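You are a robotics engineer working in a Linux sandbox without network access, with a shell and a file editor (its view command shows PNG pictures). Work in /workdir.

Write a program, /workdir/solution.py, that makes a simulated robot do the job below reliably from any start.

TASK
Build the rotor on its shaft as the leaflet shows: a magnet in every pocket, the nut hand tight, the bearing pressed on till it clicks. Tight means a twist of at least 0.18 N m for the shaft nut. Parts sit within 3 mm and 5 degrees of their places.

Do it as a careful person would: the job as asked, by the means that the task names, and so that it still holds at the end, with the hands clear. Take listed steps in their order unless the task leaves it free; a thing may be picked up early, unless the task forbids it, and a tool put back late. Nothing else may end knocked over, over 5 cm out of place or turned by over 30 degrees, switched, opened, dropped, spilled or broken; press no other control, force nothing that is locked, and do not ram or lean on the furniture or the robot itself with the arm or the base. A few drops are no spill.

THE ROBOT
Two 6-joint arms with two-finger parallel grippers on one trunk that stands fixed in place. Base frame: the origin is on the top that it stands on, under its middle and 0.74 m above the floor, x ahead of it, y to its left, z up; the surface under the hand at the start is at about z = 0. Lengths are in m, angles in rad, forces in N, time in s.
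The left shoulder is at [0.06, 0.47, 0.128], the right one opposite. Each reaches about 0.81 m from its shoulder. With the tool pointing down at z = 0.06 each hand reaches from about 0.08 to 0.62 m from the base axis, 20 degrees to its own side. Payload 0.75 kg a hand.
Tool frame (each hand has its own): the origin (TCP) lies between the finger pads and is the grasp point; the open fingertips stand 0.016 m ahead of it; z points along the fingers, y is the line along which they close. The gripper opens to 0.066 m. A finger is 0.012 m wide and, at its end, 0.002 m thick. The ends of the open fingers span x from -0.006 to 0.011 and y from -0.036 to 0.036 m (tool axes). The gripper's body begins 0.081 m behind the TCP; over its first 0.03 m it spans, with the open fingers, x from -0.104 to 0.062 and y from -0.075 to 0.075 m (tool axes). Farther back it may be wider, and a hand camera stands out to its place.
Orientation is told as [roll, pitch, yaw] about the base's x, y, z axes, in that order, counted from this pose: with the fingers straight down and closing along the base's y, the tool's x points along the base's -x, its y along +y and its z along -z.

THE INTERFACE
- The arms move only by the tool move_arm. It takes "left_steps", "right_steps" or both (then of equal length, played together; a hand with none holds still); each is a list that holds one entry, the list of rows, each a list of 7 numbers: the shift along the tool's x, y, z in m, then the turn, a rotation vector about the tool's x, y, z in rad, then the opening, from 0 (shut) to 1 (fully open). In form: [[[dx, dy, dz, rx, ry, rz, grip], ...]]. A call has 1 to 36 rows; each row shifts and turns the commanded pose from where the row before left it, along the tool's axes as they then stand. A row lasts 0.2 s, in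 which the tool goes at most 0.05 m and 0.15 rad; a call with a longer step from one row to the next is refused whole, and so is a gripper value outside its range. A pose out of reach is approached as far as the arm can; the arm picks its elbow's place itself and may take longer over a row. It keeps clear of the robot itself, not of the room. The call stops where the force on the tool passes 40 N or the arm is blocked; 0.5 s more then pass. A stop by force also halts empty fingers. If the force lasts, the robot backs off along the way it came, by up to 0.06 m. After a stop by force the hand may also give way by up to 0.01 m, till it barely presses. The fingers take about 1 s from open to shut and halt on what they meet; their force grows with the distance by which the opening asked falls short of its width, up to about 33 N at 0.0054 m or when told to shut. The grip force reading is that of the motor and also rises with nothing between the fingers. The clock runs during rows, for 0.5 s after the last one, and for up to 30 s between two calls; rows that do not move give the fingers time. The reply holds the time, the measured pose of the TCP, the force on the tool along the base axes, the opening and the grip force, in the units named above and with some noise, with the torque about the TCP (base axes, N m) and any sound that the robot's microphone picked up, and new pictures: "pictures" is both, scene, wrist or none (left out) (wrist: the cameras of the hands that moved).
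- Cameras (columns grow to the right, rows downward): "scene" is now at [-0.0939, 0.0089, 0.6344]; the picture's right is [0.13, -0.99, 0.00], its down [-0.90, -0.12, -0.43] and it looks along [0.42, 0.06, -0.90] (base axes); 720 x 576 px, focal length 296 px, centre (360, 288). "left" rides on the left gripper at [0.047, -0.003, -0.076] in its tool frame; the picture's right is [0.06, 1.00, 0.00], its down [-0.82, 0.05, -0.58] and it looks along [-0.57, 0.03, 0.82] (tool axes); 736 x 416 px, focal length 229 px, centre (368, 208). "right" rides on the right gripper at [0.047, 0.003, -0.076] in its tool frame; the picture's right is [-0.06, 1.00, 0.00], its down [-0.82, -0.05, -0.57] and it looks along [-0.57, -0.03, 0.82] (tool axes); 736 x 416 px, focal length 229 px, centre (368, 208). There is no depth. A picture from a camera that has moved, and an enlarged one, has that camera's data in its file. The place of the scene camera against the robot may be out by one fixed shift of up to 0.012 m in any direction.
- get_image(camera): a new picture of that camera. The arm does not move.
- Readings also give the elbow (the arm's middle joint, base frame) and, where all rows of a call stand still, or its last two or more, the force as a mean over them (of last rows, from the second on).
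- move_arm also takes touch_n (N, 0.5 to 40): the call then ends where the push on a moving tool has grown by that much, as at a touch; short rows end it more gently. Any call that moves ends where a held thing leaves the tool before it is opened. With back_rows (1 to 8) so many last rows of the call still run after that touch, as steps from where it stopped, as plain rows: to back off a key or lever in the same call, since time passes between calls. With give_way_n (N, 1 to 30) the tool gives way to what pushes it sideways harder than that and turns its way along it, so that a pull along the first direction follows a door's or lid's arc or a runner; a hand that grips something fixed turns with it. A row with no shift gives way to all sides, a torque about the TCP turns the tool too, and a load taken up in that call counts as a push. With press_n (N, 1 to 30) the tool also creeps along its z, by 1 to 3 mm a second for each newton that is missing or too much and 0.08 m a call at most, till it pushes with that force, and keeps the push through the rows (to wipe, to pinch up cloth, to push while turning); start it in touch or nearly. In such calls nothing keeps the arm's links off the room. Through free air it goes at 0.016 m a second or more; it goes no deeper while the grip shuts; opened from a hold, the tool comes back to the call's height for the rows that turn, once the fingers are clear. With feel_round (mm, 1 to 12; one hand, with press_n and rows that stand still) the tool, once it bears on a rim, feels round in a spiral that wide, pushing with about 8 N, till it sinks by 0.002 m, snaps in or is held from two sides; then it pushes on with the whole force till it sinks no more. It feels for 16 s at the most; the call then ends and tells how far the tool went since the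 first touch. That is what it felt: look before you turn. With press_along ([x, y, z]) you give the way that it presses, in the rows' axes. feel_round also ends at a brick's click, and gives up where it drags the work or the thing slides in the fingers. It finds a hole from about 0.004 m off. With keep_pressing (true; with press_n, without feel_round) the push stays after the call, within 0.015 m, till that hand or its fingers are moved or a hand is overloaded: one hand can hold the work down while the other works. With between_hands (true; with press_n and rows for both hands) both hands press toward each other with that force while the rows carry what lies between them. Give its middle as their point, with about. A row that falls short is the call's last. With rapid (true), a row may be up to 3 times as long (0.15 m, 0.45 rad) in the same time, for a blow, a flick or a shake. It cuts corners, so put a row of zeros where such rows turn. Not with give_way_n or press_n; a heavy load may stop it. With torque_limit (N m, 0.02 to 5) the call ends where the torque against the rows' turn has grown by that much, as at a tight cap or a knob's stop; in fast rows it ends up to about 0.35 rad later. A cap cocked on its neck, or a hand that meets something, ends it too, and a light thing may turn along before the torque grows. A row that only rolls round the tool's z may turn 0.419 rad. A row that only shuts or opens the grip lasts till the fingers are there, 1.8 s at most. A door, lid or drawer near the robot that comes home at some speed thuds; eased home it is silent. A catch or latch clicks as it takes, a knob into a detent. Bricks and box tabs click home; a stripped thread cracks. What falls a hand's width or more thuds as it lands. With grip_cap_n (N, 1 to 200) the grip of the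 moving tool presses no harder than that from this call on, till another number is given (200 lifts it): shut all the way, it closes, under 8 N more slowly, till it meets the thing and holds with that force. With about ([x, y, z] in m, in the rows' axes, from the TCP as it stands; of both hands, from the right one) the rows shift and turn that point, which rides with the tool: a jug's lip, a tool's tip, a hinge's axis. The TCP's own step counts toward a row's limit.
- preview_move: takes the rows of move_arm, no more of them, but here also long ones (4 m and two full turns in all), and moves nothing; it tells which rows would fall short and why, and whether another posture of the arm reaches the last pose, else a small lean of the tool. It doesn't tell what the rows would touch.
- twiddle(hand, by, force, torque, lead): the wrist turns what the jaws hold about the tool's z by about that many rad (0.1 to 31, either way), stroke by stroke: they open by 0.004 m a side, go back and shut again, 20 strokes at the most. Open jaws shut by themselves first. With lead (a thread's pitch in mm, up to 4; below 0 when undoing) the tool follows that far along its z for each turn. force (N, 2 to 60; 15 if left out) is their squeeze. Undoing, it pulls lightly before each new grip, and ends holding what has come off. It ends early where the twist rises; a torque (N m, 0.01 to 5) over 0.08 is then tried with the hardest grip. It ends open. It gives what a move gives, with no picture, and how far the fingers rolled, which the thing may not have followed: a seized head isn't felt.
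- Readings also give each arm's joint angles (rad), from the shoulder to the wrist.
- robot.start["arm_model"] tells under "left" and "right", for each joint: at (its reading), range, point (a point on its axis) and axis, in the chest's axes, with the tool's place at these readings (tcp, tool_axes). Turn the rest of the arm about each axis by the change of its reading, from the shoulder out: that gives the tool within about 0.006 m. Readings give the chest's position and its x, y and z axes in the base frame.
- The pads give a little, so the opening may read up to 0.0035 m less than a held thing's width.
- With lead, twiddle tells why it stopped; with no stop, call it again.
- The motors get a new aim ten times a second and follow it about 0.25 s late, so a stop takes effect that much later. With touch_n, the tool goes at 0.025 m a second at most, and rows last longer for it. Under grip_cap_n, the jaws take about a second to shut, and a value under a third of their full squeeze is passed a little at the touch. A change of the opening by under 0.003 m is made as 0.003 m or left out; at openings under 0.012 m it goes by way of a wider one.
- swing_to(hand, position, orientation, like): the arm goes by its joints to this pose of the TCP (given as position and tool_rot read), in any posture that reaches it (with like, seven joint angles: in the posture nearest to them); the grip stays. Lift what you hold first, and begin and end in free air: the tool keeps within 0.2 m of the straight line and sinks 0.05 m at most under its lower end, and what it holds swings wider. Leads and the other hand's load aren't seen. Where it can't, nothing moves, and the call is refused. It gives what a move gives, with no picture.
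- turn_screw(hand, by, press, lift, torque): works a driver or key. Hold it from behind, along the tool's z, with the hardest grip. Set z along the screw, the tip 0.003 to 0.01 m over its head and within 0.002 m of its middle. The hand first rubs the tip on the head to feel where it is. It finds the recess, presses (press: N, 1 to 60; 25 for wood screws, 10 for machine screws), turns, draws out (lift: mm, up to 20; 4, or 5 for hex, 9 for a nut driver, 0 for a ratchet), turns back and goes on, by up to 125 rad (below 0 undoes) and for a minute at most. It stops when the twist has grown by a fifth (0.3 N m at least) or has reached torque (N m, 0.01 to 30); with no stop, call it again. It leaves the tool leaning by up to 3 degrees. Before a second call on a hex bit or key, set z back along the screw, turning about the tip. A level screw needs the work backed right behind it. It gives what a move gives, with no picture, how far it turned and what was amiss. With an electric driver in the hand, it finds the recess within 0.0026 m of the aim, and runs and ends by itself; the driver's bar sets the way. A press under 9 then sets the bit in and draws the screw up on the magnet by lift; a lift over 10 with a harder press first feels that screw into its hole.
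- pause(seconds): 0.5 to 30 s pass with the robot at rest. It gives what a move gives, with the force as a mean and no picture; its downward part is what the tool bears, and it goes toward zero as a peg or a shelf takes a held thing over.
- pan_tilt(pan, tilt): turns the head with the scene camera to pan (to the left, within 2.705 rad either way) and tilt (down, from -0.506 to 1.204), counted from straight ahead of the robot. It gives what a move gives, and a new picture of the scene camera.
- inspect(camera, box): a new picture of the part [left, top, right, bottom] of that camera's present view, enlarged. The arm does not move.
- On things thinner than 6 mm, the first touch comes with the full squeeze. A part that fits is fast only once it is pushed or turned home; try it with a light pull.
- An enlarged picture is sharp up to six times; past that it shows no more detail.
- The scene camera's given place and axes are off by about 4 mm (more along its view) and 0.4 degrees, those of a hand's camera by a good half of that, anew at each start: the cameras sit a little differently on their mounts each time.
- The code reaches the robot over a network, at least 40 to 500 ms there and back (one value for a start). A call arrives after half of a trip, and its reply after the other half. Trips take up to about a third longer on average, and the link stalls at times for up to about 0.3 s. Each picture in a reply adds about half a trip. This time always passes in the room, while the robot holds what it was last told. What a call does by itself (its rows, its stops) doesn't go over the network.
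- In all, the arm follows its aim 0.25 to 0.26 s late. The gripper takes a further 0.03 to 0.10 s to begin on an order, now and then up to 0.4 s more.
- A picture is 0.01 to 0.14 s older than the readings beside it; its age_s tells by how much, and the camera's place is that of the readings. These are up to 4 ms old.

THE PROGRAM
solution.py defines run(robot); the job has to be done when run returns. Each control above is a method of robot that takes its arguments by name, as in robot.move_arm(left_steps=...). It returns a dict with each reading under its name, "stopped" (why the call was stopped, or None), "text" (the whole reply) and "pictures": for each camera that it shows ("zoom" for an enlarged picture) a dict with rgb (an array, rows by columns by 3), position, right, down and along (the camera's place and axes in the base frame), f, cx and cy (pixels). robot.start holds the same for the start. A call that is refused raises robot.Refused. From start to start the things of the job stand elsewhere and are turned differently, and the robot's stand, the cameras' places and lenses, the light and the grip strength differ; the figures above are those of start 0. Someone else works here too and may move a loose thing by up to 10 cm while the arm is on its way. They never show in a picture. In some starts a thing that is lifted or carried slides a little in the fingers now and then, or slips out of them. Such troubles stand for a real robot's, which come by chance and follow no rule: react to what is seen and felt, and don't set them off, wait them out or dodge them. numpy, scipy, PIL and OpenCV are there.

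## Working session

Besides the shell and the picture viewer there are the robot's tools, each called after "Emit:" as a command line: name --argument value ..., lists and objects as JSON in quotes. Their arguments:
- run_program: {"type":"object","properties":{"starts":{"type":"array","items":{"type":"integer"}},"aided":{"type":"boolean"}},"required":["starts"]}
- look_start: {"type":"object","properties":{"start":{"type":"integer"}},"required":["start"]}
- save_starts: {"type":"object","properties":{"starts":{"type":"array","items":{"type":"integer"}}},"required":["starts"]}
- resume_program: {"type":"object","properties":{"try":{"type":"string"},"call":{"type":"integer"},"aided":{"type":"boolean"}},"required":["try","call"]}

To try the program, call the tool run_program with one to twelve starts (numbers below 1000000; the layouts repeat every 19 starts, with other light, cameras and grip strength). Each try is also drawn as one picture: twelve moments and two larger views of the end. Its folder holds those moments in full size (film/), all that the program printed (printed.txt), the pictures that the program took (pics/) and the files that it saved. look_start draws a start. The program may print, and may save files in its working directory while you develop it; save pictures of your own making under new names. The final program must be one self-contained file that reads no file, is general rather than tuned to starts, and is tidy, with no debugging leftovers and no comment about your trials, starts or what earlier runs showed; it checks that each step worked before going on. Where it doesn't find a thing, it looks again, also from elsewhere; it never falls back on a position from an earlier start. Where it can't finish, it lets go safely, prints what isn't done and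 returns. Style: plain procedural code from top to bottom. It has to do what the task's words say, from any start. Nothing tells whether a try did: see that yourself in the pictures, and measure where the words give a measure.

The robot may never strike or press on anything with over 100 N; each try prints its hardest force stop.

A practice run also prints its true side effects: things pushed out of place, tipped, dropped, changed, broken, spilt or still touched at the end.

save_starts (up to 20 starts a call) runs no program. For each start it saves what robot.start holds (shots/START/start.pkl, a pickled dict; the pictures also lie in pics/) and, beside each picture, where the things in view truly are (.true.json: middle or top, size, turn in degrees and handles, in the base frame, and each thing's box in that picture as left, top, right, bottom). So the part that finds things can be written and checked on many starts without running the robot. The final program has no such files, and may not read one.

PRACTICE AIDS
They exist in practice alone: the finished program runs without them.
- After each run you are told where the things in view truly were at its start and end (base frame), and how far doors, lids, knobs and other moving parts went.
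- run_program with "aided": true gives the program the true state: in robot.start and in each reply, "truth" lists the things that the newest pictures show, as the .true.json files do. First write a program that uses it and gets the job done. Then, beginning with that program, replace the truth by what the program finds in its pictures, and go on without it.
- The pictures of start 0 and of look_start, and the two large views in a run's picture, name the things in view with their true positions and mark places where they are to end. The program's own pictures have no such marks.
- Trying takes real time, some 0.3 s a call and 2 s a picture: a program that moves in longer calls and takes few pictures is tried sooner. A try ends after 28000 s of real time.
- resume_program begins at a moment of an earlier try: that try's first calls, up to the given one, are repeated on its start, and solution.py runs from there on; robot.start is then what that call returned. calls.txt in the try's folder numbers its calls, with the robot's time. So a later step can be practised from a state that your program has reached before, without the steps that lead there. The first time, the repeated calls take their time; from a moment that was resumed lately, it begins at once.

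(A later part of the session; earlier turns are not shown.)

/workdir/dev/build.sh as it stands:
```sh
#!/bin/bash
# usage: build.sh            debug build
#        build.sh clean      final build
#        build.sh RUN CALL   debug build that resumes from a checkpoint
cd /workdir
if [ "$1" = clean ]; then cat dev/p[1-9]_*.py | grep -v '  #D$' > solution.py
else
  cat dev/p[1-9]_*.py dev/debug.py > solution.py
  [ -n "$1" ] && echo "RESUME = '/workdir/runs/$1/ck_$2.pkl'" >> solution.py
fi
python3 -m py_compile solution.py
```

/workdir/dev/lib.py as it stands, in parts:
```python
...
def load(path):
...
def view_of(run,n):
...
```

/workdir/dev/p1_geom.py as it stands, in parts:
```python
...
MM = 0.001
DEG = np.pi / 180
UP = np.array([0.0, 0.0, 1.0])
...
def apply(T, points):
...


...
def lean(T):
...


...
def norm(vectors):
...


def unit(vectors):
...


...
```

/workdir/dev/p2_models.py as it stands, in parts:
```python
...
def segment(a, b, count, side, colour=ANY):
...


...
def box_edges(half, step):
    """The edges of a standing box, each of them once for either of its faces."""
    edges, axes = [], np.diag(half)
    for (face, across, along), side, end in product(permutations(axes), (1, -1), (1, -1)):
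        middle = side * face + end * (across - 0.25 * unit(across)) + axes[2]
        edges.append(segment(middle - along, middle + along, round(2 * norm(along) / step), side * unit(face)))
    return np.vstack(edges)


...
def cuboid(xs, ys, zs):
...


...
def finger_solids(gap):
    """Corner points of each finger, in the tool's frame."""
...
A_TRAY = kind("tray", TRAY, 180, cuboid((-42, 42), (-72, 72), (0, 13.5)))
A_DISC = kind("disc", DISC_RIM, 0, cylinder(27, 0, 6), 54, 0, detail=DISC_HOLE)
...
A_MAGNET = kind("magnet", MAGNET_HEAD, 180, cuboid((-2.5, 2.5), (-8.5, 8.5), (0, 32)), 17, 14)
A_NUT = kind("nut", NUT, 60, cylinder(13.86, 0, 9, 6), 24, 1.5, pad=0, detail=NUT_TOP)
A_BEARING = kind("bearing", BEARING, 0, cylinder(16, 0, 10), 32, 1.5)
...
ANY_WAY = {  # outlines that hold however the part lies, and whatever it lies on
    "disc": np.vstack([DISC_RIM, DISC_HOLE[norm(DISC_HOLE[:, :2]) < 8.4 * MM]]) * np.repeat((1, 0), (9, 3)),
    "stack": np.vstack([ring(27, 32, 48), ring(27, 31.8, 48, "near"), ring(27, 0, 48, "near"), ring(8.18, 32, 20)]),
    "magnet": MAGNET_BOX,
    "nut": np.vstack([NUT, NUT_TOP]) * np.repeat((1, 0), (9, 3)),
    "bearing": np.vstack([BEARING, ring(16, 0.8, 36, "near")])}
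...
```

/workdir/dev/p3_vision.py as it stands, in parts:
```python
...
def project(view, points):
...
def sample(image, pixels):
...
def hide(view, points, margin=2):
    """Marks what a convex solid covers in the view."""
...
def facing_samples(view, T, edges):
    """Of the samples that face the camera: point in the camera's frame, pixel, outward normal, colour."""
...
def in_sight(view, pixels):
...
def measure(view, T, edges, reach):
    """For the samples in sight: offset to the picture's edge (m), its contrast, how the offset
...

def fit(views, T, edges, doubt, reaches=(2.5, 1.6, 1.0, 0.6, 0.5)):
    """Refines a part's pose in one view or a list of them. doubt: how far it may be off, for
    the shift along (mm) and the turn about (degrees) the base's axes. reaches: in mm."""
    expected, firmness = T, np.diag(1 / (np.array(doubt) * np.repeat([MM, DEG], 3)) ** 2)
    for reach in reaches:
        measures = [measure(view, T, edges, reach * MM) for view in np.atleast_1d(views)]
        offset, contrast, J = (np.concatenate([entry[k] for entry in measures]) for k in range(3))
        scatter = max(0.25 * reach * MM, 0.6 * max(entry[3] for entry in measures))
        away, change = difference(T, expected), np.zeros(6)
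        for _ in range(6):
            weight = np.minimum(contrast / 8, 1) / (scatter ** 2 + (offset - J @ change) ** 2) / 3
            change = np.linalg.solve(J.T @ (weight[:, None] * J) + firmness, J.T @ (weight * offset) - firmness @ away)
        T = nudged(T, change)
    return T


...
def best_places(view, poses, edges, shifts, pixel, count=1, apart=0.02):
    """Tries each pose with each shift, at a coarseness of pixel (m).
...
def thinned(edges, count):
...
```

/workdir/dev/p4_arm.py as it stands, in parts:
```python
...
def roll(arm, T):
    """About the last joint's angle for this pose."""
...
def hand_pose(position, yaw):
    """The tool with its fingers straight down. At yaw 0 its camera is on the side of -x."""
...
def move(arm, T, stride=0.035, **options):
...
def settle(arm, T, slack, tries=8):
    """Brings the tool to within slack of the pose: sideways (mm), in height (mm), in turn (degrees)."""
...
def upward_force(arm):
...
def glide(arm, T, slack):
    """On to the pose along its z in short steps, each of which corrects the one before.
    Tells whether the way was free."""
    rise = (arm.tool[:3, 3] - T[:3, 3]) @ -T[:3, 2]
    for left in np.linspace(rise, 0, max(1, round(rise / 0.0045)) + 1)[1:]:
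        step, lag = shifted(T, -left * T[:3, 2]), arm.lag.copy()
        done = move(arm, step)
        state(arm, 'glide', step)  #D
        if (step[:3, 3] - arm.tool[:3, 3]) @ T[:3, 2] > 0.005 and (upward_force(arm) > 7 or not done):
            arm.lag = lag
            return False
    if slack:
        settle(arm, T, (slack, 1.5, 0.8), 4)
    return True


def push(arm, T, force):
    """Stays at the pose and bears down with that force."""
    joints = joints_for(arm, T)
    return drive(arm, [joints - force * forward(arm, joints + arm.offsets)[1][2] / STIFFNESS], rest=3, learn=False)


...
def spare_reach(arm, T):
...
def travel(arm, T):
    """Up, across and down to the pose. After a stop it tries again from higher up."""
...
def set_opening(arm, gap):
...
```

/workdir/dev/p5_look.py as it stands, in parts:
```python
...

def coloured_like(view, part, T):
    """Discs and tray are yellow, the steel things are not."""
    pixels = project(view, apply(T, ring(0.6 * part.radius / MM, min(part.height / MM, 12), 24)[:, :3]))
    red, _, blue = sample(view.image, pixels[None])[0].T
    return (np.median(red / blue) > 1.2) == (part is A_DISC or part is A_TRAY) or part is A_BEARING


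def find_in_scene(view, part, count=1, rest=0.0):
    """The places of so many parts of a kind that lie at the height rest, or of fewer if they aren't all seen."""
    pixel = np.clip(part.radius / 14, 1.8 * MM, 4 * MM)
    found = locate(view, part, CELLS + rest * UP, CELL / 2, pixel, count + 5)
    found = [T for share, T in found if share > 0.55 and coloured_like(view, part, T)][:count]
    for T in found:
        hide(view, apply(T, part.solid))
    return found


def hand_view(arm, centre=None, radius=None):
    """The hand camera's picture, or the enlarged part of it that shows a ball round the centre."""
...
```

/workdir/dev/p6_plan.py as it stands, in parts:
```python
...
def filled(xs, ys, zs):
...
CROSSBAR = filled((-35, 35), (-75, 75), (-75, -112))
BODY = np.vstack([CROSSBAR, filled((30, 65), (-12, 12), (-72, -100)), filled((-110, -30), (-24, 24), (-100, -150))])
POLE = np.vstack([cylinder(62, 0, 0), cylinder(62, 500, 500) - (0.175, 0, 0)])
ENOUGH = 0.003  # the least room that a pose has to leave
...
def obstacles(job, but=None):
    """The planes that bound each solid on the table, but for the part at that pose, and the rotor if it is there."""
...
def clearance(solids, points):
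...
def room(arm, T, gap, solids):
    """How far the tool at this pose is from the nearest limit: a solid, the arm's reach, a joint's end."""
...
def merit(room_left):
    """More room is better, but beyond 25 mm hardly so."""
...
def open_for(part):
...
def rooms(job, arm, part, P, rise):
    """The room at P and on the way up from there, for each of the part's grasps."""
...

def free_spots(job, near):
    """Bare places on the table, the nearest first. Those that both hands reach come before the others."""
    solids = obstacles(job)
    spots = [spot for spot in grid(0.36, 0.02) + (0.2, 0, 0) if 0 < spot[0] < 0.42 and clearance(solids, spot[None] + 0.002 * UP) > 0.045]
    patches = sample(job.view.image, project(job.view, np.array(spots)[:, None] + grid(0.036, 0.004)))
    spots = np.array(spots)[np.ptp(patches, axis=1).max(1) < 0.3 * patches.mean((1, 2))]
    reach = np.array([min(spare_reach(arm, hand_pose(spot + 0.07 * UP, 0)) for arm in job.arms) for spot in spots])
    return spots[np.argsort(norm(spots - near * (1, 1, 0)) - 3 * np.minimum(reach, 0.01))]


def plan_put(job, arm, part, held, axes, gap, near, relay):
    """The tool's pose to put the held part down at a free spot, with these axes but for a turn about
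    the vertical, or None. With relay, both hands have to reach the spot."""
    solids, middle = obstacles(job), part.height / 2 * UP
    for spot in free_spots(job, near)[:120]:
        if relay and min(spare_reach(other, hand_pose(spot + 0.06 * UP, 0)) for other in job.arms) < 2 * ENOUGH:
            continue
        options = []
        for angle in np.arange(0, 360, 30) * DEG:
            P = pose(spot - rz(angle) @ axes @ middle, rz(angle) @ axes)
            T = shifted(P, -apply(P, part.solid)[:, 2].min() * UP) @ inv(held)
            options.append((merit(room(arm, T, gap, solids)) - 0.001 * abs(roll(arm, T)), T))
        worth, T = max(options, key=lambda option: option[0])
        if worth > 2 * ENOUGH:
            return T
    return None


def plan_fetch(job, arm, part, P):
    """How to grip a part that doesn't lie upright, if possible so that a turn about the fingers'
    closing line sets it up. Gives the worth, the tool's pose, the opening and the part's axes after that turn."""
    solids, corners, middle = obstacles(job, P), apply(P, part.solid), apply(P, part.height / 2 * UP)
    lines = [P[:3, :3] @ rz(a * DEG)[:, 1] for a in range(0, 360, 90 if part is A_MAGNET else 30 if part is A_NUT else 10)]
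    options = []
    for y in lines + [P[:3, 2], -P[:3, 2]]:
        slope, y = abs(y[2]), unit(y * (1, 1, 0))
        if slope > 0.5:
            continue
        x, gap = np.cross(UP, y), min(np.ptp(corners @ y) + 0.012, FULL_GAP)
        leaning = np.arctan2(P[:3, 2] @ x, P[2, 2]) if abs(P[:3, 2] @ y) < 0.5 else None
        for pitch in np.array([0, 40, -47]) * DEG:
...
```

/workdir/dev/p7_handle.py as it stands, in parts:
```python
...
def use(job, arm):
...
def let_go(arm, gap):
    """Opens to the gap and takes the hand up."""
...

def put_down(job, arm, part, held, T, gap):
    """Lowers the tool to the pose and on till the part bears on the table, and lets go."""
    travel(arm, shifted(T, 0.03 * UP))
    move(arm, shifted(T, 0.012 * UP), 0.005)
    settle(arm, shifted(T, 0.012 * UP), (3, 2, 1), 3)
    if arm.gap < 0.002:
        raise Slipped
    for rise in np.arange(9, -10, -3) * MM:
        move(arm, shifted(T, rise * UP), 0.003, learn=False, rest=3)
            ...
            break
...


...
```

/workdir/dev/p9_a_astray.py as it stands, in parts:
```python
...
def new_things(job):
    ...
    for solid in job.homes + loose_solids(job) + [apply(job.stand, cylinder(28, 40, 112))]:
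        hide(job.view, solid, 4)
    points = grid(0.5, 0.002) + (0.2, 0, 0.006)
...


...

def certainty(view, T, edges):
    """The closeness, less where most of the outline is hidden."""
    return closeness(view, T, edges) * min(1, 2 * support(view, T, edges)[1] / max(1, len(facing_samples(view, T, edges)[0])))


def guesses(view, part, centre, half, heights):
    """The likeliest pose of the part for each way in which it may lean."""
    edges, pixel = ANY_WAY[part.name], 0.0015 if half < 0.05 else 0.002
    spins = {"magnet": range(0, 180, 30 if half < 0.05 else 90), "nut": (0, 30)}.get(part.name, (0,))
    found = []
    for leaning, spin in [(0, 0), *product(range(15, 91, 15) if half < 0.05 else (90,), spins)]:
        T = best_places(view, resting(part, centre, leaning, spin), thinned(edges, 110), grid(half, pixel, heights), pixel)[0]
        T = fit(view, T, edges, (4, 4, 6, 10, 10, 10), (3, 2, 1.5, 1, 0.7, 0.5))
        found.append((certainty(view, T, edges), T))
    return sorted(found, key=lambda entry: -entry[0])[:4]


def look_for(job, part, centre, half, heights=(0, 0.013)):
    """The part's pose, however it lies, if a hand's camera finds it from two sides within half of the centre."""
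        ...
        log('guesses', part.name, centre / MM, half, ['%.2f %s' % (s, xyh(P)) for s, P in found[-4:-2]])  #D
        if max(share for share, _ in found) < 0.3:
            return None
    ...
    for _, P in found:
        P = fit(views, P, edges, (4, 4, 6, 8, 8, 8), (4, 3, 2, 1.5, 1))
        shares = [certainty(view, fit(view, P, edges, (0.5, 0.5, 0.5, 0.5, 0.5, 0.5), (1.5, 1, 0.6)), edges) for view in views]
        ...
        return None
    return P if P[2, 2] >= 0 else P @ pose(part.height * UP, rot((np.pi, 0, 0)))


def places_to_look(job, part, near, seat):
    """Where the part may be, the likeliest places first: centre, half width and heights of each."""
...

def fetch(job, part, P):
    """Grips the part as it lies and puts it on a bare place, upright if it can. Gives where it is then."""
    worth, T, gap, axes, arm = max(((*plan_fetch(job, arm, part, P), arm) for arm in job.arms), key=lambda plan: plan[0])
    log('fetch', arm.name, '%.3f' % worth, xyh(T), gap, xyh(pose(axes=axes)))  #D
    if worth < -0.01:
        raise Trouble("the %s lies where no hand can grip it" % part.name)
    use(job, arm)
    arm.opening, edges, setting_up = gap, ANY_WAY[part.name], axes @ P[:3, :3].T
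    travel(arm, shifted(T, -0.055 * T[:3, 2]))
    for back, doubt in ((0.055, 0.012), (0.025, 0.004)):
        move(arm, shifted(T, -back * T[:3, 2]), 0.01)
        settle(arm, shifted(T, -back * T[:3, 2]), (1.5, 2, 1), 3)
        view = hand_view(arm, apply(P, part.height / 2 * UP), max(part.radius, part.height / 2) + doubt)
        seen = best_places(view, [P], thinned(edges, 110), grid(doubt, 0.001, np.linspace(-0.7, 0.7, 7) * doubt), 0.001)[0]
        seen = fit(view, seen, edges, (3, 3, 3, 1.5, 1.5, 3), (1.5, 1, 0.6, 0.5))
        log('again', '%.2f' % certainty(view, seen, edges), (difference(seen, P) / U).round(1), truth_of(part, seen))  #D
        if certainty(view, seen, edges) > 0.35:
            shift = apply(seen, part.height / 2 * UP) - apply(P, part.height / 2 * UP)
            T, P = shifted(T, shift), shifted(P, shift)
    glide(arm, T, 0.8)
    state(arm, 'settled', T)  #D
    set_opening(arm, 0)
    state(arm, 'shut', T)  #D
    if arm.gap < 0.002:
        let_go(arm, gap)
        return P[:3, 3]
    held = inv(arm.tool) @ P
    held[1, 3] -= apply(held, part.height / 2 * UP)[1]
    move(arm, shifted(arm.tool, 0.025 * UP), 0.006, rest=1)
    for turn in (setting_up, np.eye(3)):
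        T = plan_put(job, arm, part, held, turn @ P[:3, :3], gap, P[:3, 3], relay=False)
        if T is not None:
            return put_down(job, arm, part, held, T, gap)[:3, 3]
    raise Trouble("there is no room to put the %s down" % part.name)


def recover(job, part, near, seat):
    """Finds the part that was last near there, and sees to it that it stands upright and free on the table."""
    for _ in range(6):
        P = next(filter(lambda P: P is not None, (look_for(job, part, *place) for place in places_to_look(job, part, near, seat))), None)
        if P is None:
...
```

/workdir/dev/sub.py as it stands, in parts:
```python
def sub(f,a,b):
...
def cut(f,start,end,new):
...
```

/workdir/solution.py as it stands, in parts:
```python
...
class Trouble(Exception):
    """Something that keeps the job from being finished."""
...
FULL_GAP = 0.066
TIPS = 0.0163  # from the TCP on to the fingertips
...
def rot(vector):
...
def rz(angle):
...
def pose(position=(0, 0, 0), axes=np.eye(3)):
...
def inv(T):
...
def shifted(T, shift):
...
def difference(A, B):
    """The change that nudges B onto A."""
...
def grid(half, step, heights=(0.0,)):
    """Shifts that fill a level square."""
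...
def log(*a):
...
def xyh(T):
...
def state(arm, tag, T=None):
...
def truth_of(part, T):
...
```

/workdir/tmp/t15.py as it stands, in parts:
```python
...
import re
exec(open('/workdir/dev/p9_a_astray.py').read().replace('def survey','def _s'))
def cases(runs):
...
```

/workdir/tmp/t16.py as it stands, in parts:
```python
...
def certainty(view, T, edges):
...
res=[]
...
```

```bash
cd /workdir; cat >> tmp/t16.py <<'E'
    res.append((run,vs,name,P,t,s))
pickle.dump(res,open('tmp/res%s.pkl'%sys.argv[1],'wb'))
E
python3 tmp/t16.py 0 > tmp/o0.txt & python3 tmp/t16.py 1 > tmp/o1.txt; wait
cat > tmp/t17.py <<'E'
__name__='x'
exec(open('/workdir/tmp/t16.py').read().split('C=cases')[0])
R=[r for k in '01' for r in pickle.load(open('tmp/res%s.pkl'%k,'rb')) if r[2]=='magnet']
def box(inset,half=(2.5,8.5,16),step=1.2):
    edges, axes = [], np.diag(half)
    for (face, across, along), side, end in product(permutations(axes), (1, -1), (1, -1)):
        middle = side * face + end * (across - inset * unit(across)) + (0,0,16)
        edges.append(segment(middle - along, middle + along, round(2 * norm(along) / step), side * unit(face)))
    return np.vstack(edges)
good=[r for r in R if norm(np.array(r[4]['centre'])-apply(r[3],0.016*UP))<0.016]
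V={id(r):[view_of(r[0],x[0])[0] for x in r[1]] for r in R}
for inset in (0,0.25,0.4,0.55,0.7):
    E=box(inset); out=[]
    for r in good:
        views=V[id(r)]; P=fit(views,r[3],E,(4,4,6,8,8,8),(2,1.5,1,0.7))
        Q=[fit(v,P,E,(1,1,1,1,1,1),(1.5,1,0.6,0.5)) for v in views]; F=[fit(v,P,E,(5,5,5,1,1,1),(1.5,1,0.6,0.5)) for v in views]
        out.append([certainty(v,q,E) for v,q in zip(views,Q)]+[(apply(f,0.016*UP)[2]-apply(P,0.016*UP)[2])/MM for f in F]+[(apply(P,0.016*UP)[2]-r[4]['centre'][2])/MM,abs(abs(lean(P)/DEG-90)-abs(r[4]['tilt']-90))])
    o=np.array(out); print(inset,o.mean(0),o.std(0),o[:,:2].min())
for r in R:
    P=r[3]; k=np.abs(P[2,:3]).argmax(); half=np.array([2.5,8.5,16])
    ax=[np.linspace(-1,1,7)*(h-1.2) for h in half]; ax[k]=[half[k]*np.sign(P[2,k])]
    pts=apply(P,cuboid(*ax)+(0,0,0.016)); s=''
    for v in V[id(r)]:
        c=sample(v.image,project(v,pts)[None])[0]; med=np.median(v.image[v.hidden==0],0)
        s+=' | R/B %.2f rel %.2f bright %.2f spread %.2f'%(np.median(c[:,0]/c[:,2]),np.median(c[:,0]/c[:,2])/(med[0]/med[2]),np.median(c[:,2])/med[2],np.ptp(np.percentile(c[:,2],[10,90]))/np.median(c[:,2]))
    print(any(r is g for g in good),r[0],r[1][0][0],s)
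E
python3 tmp/t17.py
```

```text
0 [ 0.75  0.73  1.18 -0.43 -1.27  1.77] [0.14 0.11 1.94 2.19 1.01 1.34] 0.32717063291267223
0.25 [ 0.62  0.65  2.95  1.68 -1.03  0.96] [0.14 0.1  2.84 2.28 1.11 0.95] 0.39216365025841576
0.4 [ 0.53  0.57  2.5   2.58 -0.97  0.75] [0.15 0.11 2.99 2.73 1.22 0.5 ] 0.30716808057148093
0.55 [ 0.49  0.56  2.01  2.37 -0.63  0.78] [0.17 0.13 3.   3.05 1.39 0.6 ] 0.25312320241041747
0.7 [ 0.49  0.53  2.44  2.95 -0.27  1.02] [0.16 0.12 3.05 2.61 1.49 0.73] 0.2627926425181743
True 025_start3 63  | R/B 1.09 rel 1.08 bright 1.02 spread 0.07 | R/B 1.10 rel 1.12 bright 1.27 spread 0.02
True 026_start3 63  | R/B 1.10 rel 1.12 bright 1.29 spread 0.20 | R/B 1.10 rel 0.80 bright 1.33 spread 0.05
True 026_start3 139  | R/B 1.10 rel 1.17 bright 1.18 spread 0.11 | R/B 1.09 rel 1.21 bright 1.22 spread 0.05
True 026_start3 204  | R/B 1.10 rel 1.17 bright 1.16 spread 0.11 | R/B 1.09 rel 1.21 bright 1.21 spread 0.05
False 026_start9 67  | R/B 1.91 rel 1.67 bright 0.83 spread 0.04 | R/B 1.47 rel 1.31 bright 0.99 spread 0.02
True 026_start9 115  | R/B 1.11 rel 1.26 bright 1.17 spread 0.03 | R/B 1.11 rel 1.28 bright 1.21 spread 0.03
True 026_start9 195  | R/B 1.07 rel 1.15 bright 1.33 spread 0.12 | R/B 1.07 rel 1.21 bright 1.30 spread 0.13
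False 026_start14 66  | R/B 1.40 rel 1.40 bright 0.98 spread 0.07 | R/B 1.78 rel 1.72 bright 0.75 spread 0.03
False 026_start14 112  | R/B 1.82 rel 1.81 bright 0.75 spread 0.44 | R/B 1.54 rel 1.44 bright 0.88 spread 0.61
True 026_start14 132  | R/B 1.05 rel 1.16 bright 1.26 spread 0.04 | R/B 1.07 rel 1.14 bright 1.27 spread 0.06
True 026_start14 255  | R/B 1.06 rel 1.14 bright 1.27 spread 0.05 | R/B 1.09 rel 1.13 bright 1.19 spread 0.02
True 026_start14 321  | R/B 1.07 rel 1.18 bright 1.22 spread 0.10 | R/B 1.09 rel 1.16 bright 1.16 spread 0.08
True 025_start9 64  | R/B 1.04 rel 1.24 bright 1.27 spread 0.08 | R/B 1.01 rel 1.19 bright 1.00 spread 0.05
True 026_start3 104  | R/B 1.10 rel 1.17 bright 1.16 spread 0.12 | R/B 1.09 rel 1.21 bright 1.22 spread 0.04
True 026_start3 167  | R/B 1.10 rel 1.16 bright 1.25 spread 0.25 | R/B 1.08 rel 1.21 bright 1.19 spread 0.04
True 026_start3 241  | R/B 1.07 rel 1.18 bright 1.26 spread 0.03 | R/B 1.09 rel 1.22 bright 1.18 spread 0.26
True 026_start9 77  | R/B 1.08 rel 1.33 bright 1.24 spread 0.02 | R/B 1.07 rel 1.31 bright 1.31 spread 0.04
True 026_start9 224  | R/B 1.07 rel 1.16 bright 1.38 spread 0.13 | R/B 1.07 rel 1.22 bright 1.23 spread 0.18
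False 026_start14 93  | R/B 1.78 rel 1.79 bright 0.77 spread 0.31 | R/B 1.56 rel 1.54 bright 0.87 spread 0.33
False 026_start14 122  | R/B 1.50 rel 1.48 bright 0.91 spread 0.45 | R/B 1.76 rel 1.71 bright 0.76 spread 0.24
True 026_start14 171  | R/B 1.02 rel 1.09 bright 1.27 spread 0.02 | R/B 1.06 rel 1.16 bright 1.20 spread 0.01
True 026_start14 282  | R/B 1.02 rel 1.07 bright 1.28 spread 0.03 | R/B 1.09 rel 1.16 bright 1.19 spread 0.05
```

```bash
cd /workdir; python3 - <<'E'
exec(open('/workdir/dev/sub.py').read())
sub('p2_models.py','end * (across - 0.25 * unit(across))','end * across')
sub('p3_vision.py','''def fit(views''','''def certainty(view, T, edges):
    """Like the closeness, but high only if the edges on every side are there, and most of them in sight."""
    _, pixels, normals, _ = facing_samples(view, T, edges)
    offset, contrast, _, _ = measure(view, T, edges, 0.5 * MM)
    if len(offset) < 10:
        return 0.0
    seen = in_sight(view, pixels)
    outward = (normals * np.sign(np.sum(normals * (pixels - pixels.mean(0)), 1))[:, None])[seen]
    alike = np.exp(12 * (outward @ outward.T - 1))
    good = alike @ (np.minimum(contrast / 8, 1) * np.exp(-(offset / (0.35 * MM)) ** 2)) / alike.sum(1)
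    return np.exp(np.average(np.log(good + 0.02), weights=1 / alike.sum(1))) * min(1, 1.5 * seen.mean())


def fit(views''')
cut('p9_a_astray.py','def certainty(','def guesses(','')
cut('p5_look.py','def coloured_like(','def find_in_scene(','''def coloured_like(view, part, T):
    """Discs and tray are yellow on top, the steel things are not."""
    corners = apply(T, part.solid)
    top = corners[np.argsort(corners[:, 2])[len(corners) // 2:]]
    points = top.mean(0) + (top - top.mean(0)) * np.linspace(0.3, 0.8, 6)[:, None, None]
    red, _, blue = sample(view.image, project(view, points)).T
    return (np.median(red / blue) > 1.22) == (part is A_DISC or part is A_TRAY) or part is A_BEARING


''')
sub('p4_arm.py','''        if (step[:3, 3] - arm.tool[:3, 3]) @ T[:3, 2] > 0.005 and (upward_force(arm) > 7 or not done):''','''        short = (step[:3, 3] - arm.tool[:3, 3]) @ T[:3, 2]
        if short > 0.002 and upward_force(arm) > 12 or short > 0.005 and (upward_force(arm) > 7 or not done):''')
sub('p4_arm.py','''def push(arm, T, force):''','''def touch_down(arm, T, way, beyond):
    """Nears the pose along the way in short steps, till the tool bears on something or is that far beyond."""
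    move(arm, shifted(T, -0.012 * way), 0.005)
    settle(arm, shifted(T, -0.012 * way), (1.2, 2, 1), 4)
    free = min(upward_force(arm), 1)
    for depth in np.arange(-0.009, beyond, 0.003):
        step = shifted(T, depth * way)
        move(arm, step, 0.003, learn=False, rest=3)
        state(arm, 'touch', step)  #D
        if upward_force(arm) - free > (4 if depth > -0.004 else 8):
            break


def push(arm, T, force):''')
cut('p7_handle.py','def put_down(',None,'''def put_down(arm, part, held, T, gap):
    """Lowers the tool to the pose and on till the part bears on the table, and lets go. Gives the part's pose."""
    travel(arm, shifted(T, 0.03 * UP))
    touch_down(arm, T, -UP, 0.012)
    if arm.gap < 0.002:
        raise Slipped
    P = arm.tool @ held
    let_go(arm, gap)
    return shifted(P, -apply(P, part.solid)[:, 2].min() * UP)


def levelled(part, P):
    """The pose in which the part stands exactly upright where it is at P."""
    middle = apply(P, part.height / 2 * UP)
    return pose(middle - part.height / 2 * UP, rz(np.arctan2(P[1, 0], P[0, 0])))


def relay(job, arm, part, held):
    """Puts the upright part down where either hand can take it."""
    def suits(P):
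        return min(rooms(job, other, part, P, 0.025).max() for other in job.arms) > 2 * ENOUGH

    T = plan_put(job, arm, part, held, np.eye(3), open_for(part), suits)
    job.lying[part.name].append(levelled(part, put_down(arm, part, held, T, open_for(part))))


''')
sub('p6_plan.py','''filled((-110, -30), (-24, 24), (-100, -150))])''','''filled((-110, -30), (-24, 24), (-100, -150)),
                  cuboid((-35, 0, 35), (-35, 0, 35), (-150, -195, -240))])''')
cut('p6_plan.py','def free_spots(',None,'''def free_spots(job, near):
    """Bare places on the table. Those come first that are near, open, and in reach of both hands."""
    solids = obstacles(job)
    spots = np.array([spot for spot in grid(0.36, 0.024) + (0.2, 0, 0) if 0 < spot[0] < 0.42])
    gaps = np.array([clearance(solids, spot[None] + 0.002 * UP) for spot in spots])
    patches = sample(job.view.image, project(job.view, spots[:, None] + grid(0.032, 0.004)))
    bare = (gaps > 0.04) & (np.ptp(patches, axis=1).max(1) < 0.3 * patches.mean((1, 2)))
    reach = np.array([min(spare_reach(arm, hand_pose(spot + 0.07 * UP, 0)) for arm in job.arms) for spot in spots])
    costs = norm(spots - near * (1, 1, 0)) - 3 * np.minimum(reach, 0.025) - 3 * np.minimum(gaps, 0.07)
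    return spots[bare][np.argsort(costs[bare])]


def plan_put(job, arm, part, held, axes, gap, suits):
    """The tool's pose to put the held part down at a free spot, with these axes but for a turn about
    the vertical: where the part's pose suits, or else where there is room."""
    solids, middle, fallback = obstacles(job), part.height / 2 * UP, []
    for spot in free_spots(job, arm.tool[:3, 3])[:100]:
        options = []
        for angle in np.arange(0, 360, 30) * DEG:
            P = pose(spot - rz(angle) @ axes @ middle, rz(angle) @ axes)
            T = shifted(P, -apply(P, part.solid)[:, 2].min() * UP) @ inv(held)
            options.append((merit(room(arm, T, gap, solids)) - 0.001 * abs(roll(arm, T)), T))
        for worth, T in sorted(options, key=lambda option: -option[0])[:4]:
            if worth > 2 * ENOUGH:
                if suits(T @ held):
                    return T
                fallback.append(T)
    if not fallback:
        raise Trouble("there is no room to put the %s down" % part.name)
    return fallback[0]


def fetch_options(job, arm, part, P, spare, aside):
    """Grips on a part however it lies, with the opening so much wider than it, and so far (a share of
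    its length) off its middle. Best are those after which a turn about the closing line sets it up."""
    solids, corners, middle = obstacles(job, P), apply(P, part.solid), apply(P, part.height / 2 * UP)
    lines = [P[:3, :3] @ rz(a * DEG)[:, 1] for a in range(0, 360, 90 if part is A_MAGNET else 30 if part is A_NUT else 10)]
    for y, pitch in product(lines + [P[:3, 2], -P[:3, 2]], np.array([0, 40, -47]) * DEG):
        slope, y = abs(y[2]), unit(y * (1, 1, 0))
        if slope > 0.6:
            continue
        x, gap = np.cross(UP, y), min(np.ptp(corners @ y) + spare, FULL_GAP)
        turns = np.arctan2(P[:3, 2] @ x, P[2, 2]) + np.pi * np.arange(-1, 2)
        turns = [turn for turn in turns if -53 * DEG < pitch + turn < 46 * DEG and abs(P[:3, 2] @ y) < 0.6]
        if pitch != 0 and not turns:
            continue
        axes = rot(pitch * y) @ np.c_[x, y, -UP]
        T = pose(middle + aside * np.ptp(corners @ x) * x, axes) @ pose((-0.0035, 0, 0.006 - TIPS))
        lowest = min(apply(T, finger)[:, 2].min() for finger in finger_solids(gap))
        T = shifted(T, -axes[:, 2] * max(0, corners[:, 2].min() - lowest) / np.cos(pitch))
        worth = merit(min(room(arm, shifted(T, -back * axes[:, 2]), gap, solids) for back in (0, 0.03)))
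        sets_up = bool(turns) and worth > (2 * ENOUGH if pitch != 0 else 0)
        turn = rot(turns[0] * y) if sets_up and abs(turns[0]) > 10 * DEG else np.eye(3)
        yield SimpleNamespace(worth=worth + 0.03 * sets_up - 0.03 * slope - 0.005 * abs(pitch), arm=arm, tool=T, gap=gap, turn=turn, sets_up=sets_up)


def plan_fetch(job, part, P):
    """The best grip on a part however it lies. Narrow ones are tried only where it is cramped."""
    options = []
    for spare, aside in [(0.012, 0), (0.007, 0), (0.007, 0.3), (0.007, -0.3)][:4 if part is A_MAGNET else 2]:
        options += [option for arm in job.arms for option in fetch_options(job, arm, part, P, spare, aside)]
        best = max(options, key=lambda option: option.worth)
        if best.worth > ENOUGH:
            break
    return best


''')
cut('p9_a_astray.py','def fetch(',None,'''def fetch(job, part, P):
    """Grips the part as it lies and puts it on a bare place, upright if it can. Gives its pose then."""
    plan = plan_fetch(job, part, P)
    arm, T, edges, middle = plan.arm, plan.tool, ANY_WAY[part.name], part.height / 2 * UP
    log('fetch', arm.name, '%.3f' % plan.worth, xyh(T), '%.1f' % (plan.gap / MM), plan.sets_up, xyh(pose(axes=plan.turn @ P[:3, :3])))  #D
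    if plan.worth < -0.015:
        raise Trouble("the %s lies where no hand can grip it" % part.name)
    use(job, arm)
    arm.opening = plan.gap
    travel(arm, shifted(T, -0.055 * T[:3, 2]))
    for back, doubt in ((0.055, 0.012), (0.025, 0.004)):
        move(arm, shifted(T, -back * T[:3, 2]), 0.01)
        settle(arm, shifted(T, -back * T[:3, 2]), (1.5, 2, 1), 3)
        view = hand_view(arm, apply(P, middle), max(part.radius, part.height / 2) + doubt)
        seen = best_places(view, [P], thinned(edges, 110), grid(doubt, 0.001, (-0.002, 0, 0.002)), 0.001)[0]
        seen = fit(view, seen, edges, (3, 3, 1, 1.5, 1.5, 3), (1.5, 1, 0.6, 0.5))
        log('again', '%.2f' % certainty(view, seen, edges), (difference(seen, P) / U).round(1), truth_of(part, seen))  #D
        if certainty(view, seen, edges) > 0.35:
            shift = apply(seen, middle) - apply(P, middle)
            T, P = shifted(T, shift), shifted(P, shift)
    touch_down(arm, T, T[:3, 2], 0.005)
    set_opening(arm, 0)
    state(arm, 'shut', T)  #D
    if arm.gap < 0.002:
        raise Slipped
    held = inv(arm.tool) @ P
    held[1, 3] -= apply(held, middle)[1]
    move(arm, shifted(arm.tool, 0.025 * UP), 0.006, rest=1)
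    T = plan_put(job, arm, part, held, plan.turn @ P[:3, :3], plan.gap, lambda Q: plan_fetch(job, part, Q).sets_up)
    log('put at', xyh(T), xyh(T @ held))  #D
    return put_down(arm, part, held, T, plan.gap)


def recover(job, part, near, seat):
    """Finds the part that was last near there, and sees to it that it stands upright and free on the table."""
    for _ in range(6):
        looks = (look_for(job, part, *place) for place in places_to_look(job, part, near, seat))
        P = next((P for P in looks if P is not None), None)
        if P is None:
            raise Trouble("the %s is nowhere to be seen" % part.name)
        upright = levelled(part, P)
        elsewhere = norm(upright[:3, 3] - near) > 0.025
        cramped = max(rooms(job, arm, part, upright, 0.025).max() for arm in job.arms) < ENOUGH
        if lean(P) > 3 * DEG or P[2, 3] > 0.007 or cramped or not elsewhere:
            try:
                P = fetch(job, part, P)
            except Slipped:
                log('SLIPPED in fetch', xyh(job.last.tool))  #D
                near = job.last.tool[:3, 3]
                let_go(job.last, FULL_GAP if job.last.tool[2, 3] > 0.1 else open_for(part))
                continue
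        if abs(P[2, 2]) > 0.9:
            job.lying[part.name].append(levelled(part, P))
            return
        near = apply(P, part.height / 2 * UP)
    raise Trouble("the %s cannot be stood up" % part.name)


''')
sub('p9_a_astray.py','''        found.append((certainty(view, T, edges), T))''','''        found.append((certainty(view, T, edges) * coloured_like(view, part, T), T))''')
cut('p9_a_astray.py','''        P = fit(views, P, edges, (4, 4''','''    return P if P[2, 2]''','''        P = fit(views, P, edges, (4, 4, 6, 8, 8, 8), (4, 3, 2, 1.5, 1, 0.7))
        shares = [certainty(view, fit(view, P, edges, np.ones(6), (1.5, 1, 0.6, 0.5)), edges) * coloured_like(view, part, P) for view in views]
        results.append((sum(shares) + min(shares), P))
    share, P = max(results, key=lambda entry: entry[0])
    log('look_for', part.name, '%.2f' % (share / 3), xyh(P), (apply(P, part.height / 2 * UP) / MM).round(), truth_of(part, P))  #D
    if share / 3 < 0.42:
        return None
''')
sub('p9_a_astray.py',"if max(share for share, _ in found) < 0.3:","if max(share for share, _ in found) < 0.25:")
sub('p9_a_astray.py','hide(job.view, solid, 4)','hide(job.view, solid, 7)')
E
dev/build.sh; cat tmp/drop.py >> solution.py; echo "SEED=0; ORDER=['magnet','disc','magnet','stack','nut','bearing']" >> solution.py; cat > dev/rl.sh <<'E'
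#!/bin/bash
# recovery log
for r in "$@"; do echo "--- $r"; grep -h "=====  *drop\|DROPPED\|new things\|look_for\|\] fetch\|again\|put at\|RECOVERED\|FAILED\|Trouble:\|Error\|SLIPPED\|>> .*stopped\|>> .*reach\|NOT TAKEN" /workdir/runs/$r/log.txt | sed 's/  */ /g; s/the commanded pose is now the measured one//; s/\.0\([],]\)/\1/g' | cut -c1-${W:-170}; done
E
chmod +x dev/rl.sh
```

```text
(no output)
```

Emit:
run_program --starts '[3,9,14]' --aided true

```text
start 3: the program ran to its end; ended at 1059 s after 560 calls; force stops 0; side effects: none; picture: runs/027_start3/film.png
truly, at the start (base frame, m): lamination stack middle [0.286, 0.175, 0.016], turned -36.0 degrees; brass end disc middle [0.165, 0.142, 0.017], turned -120.0 degrees; brass end disc middle [0.167, 0.238, 0.017], turned -44.0 degrees; magnet blank middle [0.172, -0.14, 0.02], turned -90.0 degrees; magnet blank middle [0.172, -0.19, 0.02], turned -90.0 degrees; magnet blank middle [0.172, -0.24, 0.02], turned -90.0 degrees; magnet blank middle [0.228, -0.14, 0.02], turned -90.0 degrees; magnet blank middle [0.228, -0.19, 0.02], turned -90.0 degrees; magnet blank middle [0.228, -0.24, 0.02], turned -90.0 degrees; shaft nut middle [0.36, -0.293, 0.005], turned -162.0 degrees; rotor bearing middle [0.319, 0.057, 0.005], turned -38.0 degrees; rotor leaflet middle [0.513, -0.037, 0.133], turned -87.0 degrees
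truly, at the end (base frame, m): lamination stack middle [0.285, 0.148, 0.016], turned -36.0 degrees; brass end disc middle [0.098, 0.048, 0.003], turned 58.0 degrees; brass end disc middle [0.167, 0.238, 0.017], turned -44.0 degrees; magnet blank middle [0.075, -0.069, 0.016], turned -149.0 degrees; magnet blank middle [0.073, 0.092, 0.016], turned 123.0 degrees; magnet blank middle [0.172, -0.24, 0.02], turned -90.0 degrees; magnet blank middle [0.228, -0.14, 0.02], turned -90.0 degrees; magnet blank middle [0.228, -0.19, 0.02], turned -90.0 degrees; magnet blank middle [0.228, -0.24, 0.02], turned -90.0 degrees; shaft nut middle [0.353, -0.232, 0.005], turned -162.0 degrees; rotor bearing middle [0.269, 0.108, 0.005], turned 70.0 degrees; rotor leaflet middle [0.513, -0.037, 0.133], turned -87.0 degrees
magnet ok 219; disc ok 58; magnet ok 81; stack ok 16; nut ok 16; bearing ok 16;

start 9: the program ran to its end; ended at 944 s after 522 calls; force stops 1, the hardest at 40 N; side effects: none; picture: runs/027_start9/film.png
truly, at the start (base frame, m): lamination stack middle [0.207, 0.169, 0.016], turned 51.0 degrees; brass end disc middle [0.115, 0.092, 0.017], turned -120.0 degrees; brass end disc middle [0.115, 0.188, 0.017], turned -40.0 degrees; magnet blank middle [0.122, -0.19, 0.02], turned -90.0 degrees; magnet blank middle [0.122, -0.24, 0.02], turned -90.0 degrees; magnet blank middle [0.122, -0.29, 0.02], turned -90.0 degrees; magnet blank middle [0.178, -0.19, 0.02], turned -90.0 degrees; magnet blank middle [0.178, -0.24, 0.02], turned -90.0 degrees; magnet blank middle [0.178, -0.29, 0.02], turned -90.0 degrees; shaft nut middle [0.259, -0.305, 0.005], turned -159.0 degrees; rotor bearing middle [0.217, 0.019, 0.005], turned 178.0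 degrees; rotor leaflet middle [0.412, -0.137, 0.133], turned -83.0 degrees
truly, at the end (base frame, m): lamination stack middle [0.029, 0.117, 0.016], turned 91.0 degrees; brass end disc middle [0.154, 0.045, 0.003], turned -60.0 degrees; brass end disc middle [0.224, 0.079, 0.003], turned -35.0 degrees; magnet blank middle [0.122, -0.19, 0.02], turned -90.0 degrees; magnet blank middle [0.051, -0.168, 0.016], turned -93.0 degrees; magnet blank middle [0.122, -0.29, 0.02], turned -90.0 degrees; magnet blank middle [0.178, -0.19, 0.02], turned -90.0 degrees; magnet blank middle [0.178, -0.24, 0.02], turned -90.0 degrees; magnet blank middle [0.026, -0.117, 0.016], turned -118.0 degrees; shaft nut middle [0.268, -0.144, 0.005], turned 65.0 degrees; rotor bearing middle [0.228, 0.034, 0.005], turned 177.0 degrees; rotor leaflet middle [0.412, -0.137, 0.133], turned -83.0 degrees; clipboard middle [0.415, 0.41, 0.009], turned -95.0 degrees
magnet ok 87; disc ok 54; magnet ok 48; stack ok 91; nut ok 46; bearing ok 19;

start 14: the program ran to its end; ended at 801 s after 490 calls; force stops 0; side effects: none; picture: runs/027_start14/film.png
truly, at the start (base frame, m): lamination stack middle [0.274, 0.128, 0.016], turned -19.0 degrees; brass end disc middle [0.165, 0.092, 0.017], turned -120.0 degrees; brass end disc middle [0.165, 0.188, 0.017], turned -40.0 degrees; magnet blank middle [0.172, -0.19, 0.02], turned -90.0 degrees; magnet blank middle [0.172, -0.24, 0.02], turned -90.0 degrees; magnet blank middle [0.172, -0.29, 0.02], turned -90.0 degrees; magnet blank middle [0.228, -0.19, 0.02], turned -90.0 degrees; magnet blank middle [0.228, -0.24, 0.02], turned -90.0 degrees; magnet blank middle [0.228, -0.29, 0.02], turned -90.0 degrees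; shaft nut middle [0.14, 0.022, 0.005], turned -144.0 degrees; rotor bearing middle [0.335, -0.379, 0.005], turned -127.0 degrees; clipboard middle [0.465, 0.41, 0.009], turned -95.0 degrees; rotor leaflet middle [0.452, -0.073, 0.133], turned -95.0 degrees
truly, at the end (base frame, m): lamination stack middle [0.274, 0.128, 0.016], turned -19.0 degrees; brass end disc middle [0.096, 0.096, 0.003], turned -65.0 degrees; brass end disc middle [0.165, 0.188, 0.017], turned -40.0 degrees; magnet blank middle [0.172, -0.19, 0.02], turned -90.0 degrees; magnet blank middle [0.064, -0.209, 0.003], turned 155.0 degrees; magnet blank middle [0.091, -0.097, 0.016], turned -60.0 degrees; magnet blank middle [0.228, -0.19, 0.02], turned -90.0 degrees; magnet blank middle [0.228, -0.24, 0.02], turned -90.0 degrees; magnet blank middle [0.228, -0.29, 0.02], turned -90.0 degrees; shaft nut middle [0.14, 0.022, 0.005], turned -144.0 degrees; rotor bearing middle [0.335, -0.379, 0.005], turned -127.0 degrees; clipboard middle [0.465, 0.41, 0.009], turned -95.0 degrees; rotor leaflet middle [0.452, -0.073, 0.133], turned -95.0 degrees
magnet ok 47; disc ok 46; magnet FAILED the magnet cannot be stood up;
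```

```bash
cd /workdir; ls dev dev/old tmp | head -120; wc -l dev/p*.py; cat dev/build.sh; cat dev/rl.sh; cat dev/lg.sh
```

```text
dev:
build.sh
dbg.py
debug.py
exp.sh
lg.sh
lib.py
old
p1_geom.py
p2_models.py
p3_vision.py
p4_arm.py
p5_look.py
p6_plan.py
p7_handle.py
p8_mount.py
p9_a_astray.py
p9_z_run.py
rl.sh
show.py
sub.py

dev/old:
base0.py
e1.py
e2.py
e3.py
e4.py
e5.py
f1.py
f2.py
f3.py
f4.py
v3
v4
vis0.py

tmp:
C.npy
a.png
a.py
b.png
ba.py
ba1.py
ba2.py
ba3.py
ba4.py
ba5.py
bearing.png
cam.py
cams.pkl
disc.png
drop.py
e1.py
fleft.png
fright.png
kin.py
m.png
m2.png
mont.py
nut.png
o0.txt
o1.txt
o16.txt
o3.txt
ov.py
ov0.png
ov12.png
ov18.png
ov6.png
res0.pkl
res1.pkl
stack.png
sw_0.pkl
sw_16.pkl
sw_3.pkl
t1.py
t10.py
t11.py
t12.py
t13.py
t14.py
t15.py
t16.py
t17.py
t2.py
t3.py
t4.py
t5.py
t6.py
t7.py
t8.py
t9.py
  105 dev/p1_geom.py
  164 dev/p2_models.py
  205 dev/p3_vision.py
  250 dev/p4_arm.py
  152 dev/p5_look.py
  170 dev/p6_plan.py
  127 dev/p7_handle.py
  246 dev/p8_mount.py
  168 dev/p9_a_astray.py
   82 dev/p9_z_run.py
 1669 total
#!/bin/bash
# usage: build.sh            debug build
#        build.sh clean      final build
#        build.sh RUN CALL   debug build that resumes from a checkpoint
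cd /workdir
if [ "$1" = clean ]; then cat dev/p[1-9]_*.py | grep -v '  #D$' > solution.py
else
  cat dev/p[1-9]_*.py dev/debug.py > solution.py
  [ -n "$1" ] && echo "RESUME = '/workdir/runs/$1/ck_$2.pkl'" >> solution.py
fi
python3 -m py_compile solution.py
#!/bin/bash
# recovery log
for r in "$@"; do echo "--- $r"; grep -h "=====  *drop\|DROPPED\|new things\|look_for\|\] fetch\|again\|put at\|RECOVERED\|FAILED\|Trouble:\|Error\|SLIPPED\|>> .*stopped\|>> .*reach\|NOT TAKEN" /workdir/runs/$r/log.txt | sed 's/  */ /g; s/the commanded pose is now the measured one//; s/\.0\([],]\)/\1/g' | cut -c1-${W:-170}; done
#!/bin/bash
# usage: lg.sh run from-pattern [lines] [width]
grep -v "locate\|calib\|\] scene\|keyway" /workdir/runs/$1/log.txt | sed -n "/$2/,\$p" | sed 's/  */ /g' | cut -c1-${4:-170} | head -${3:-60}
```

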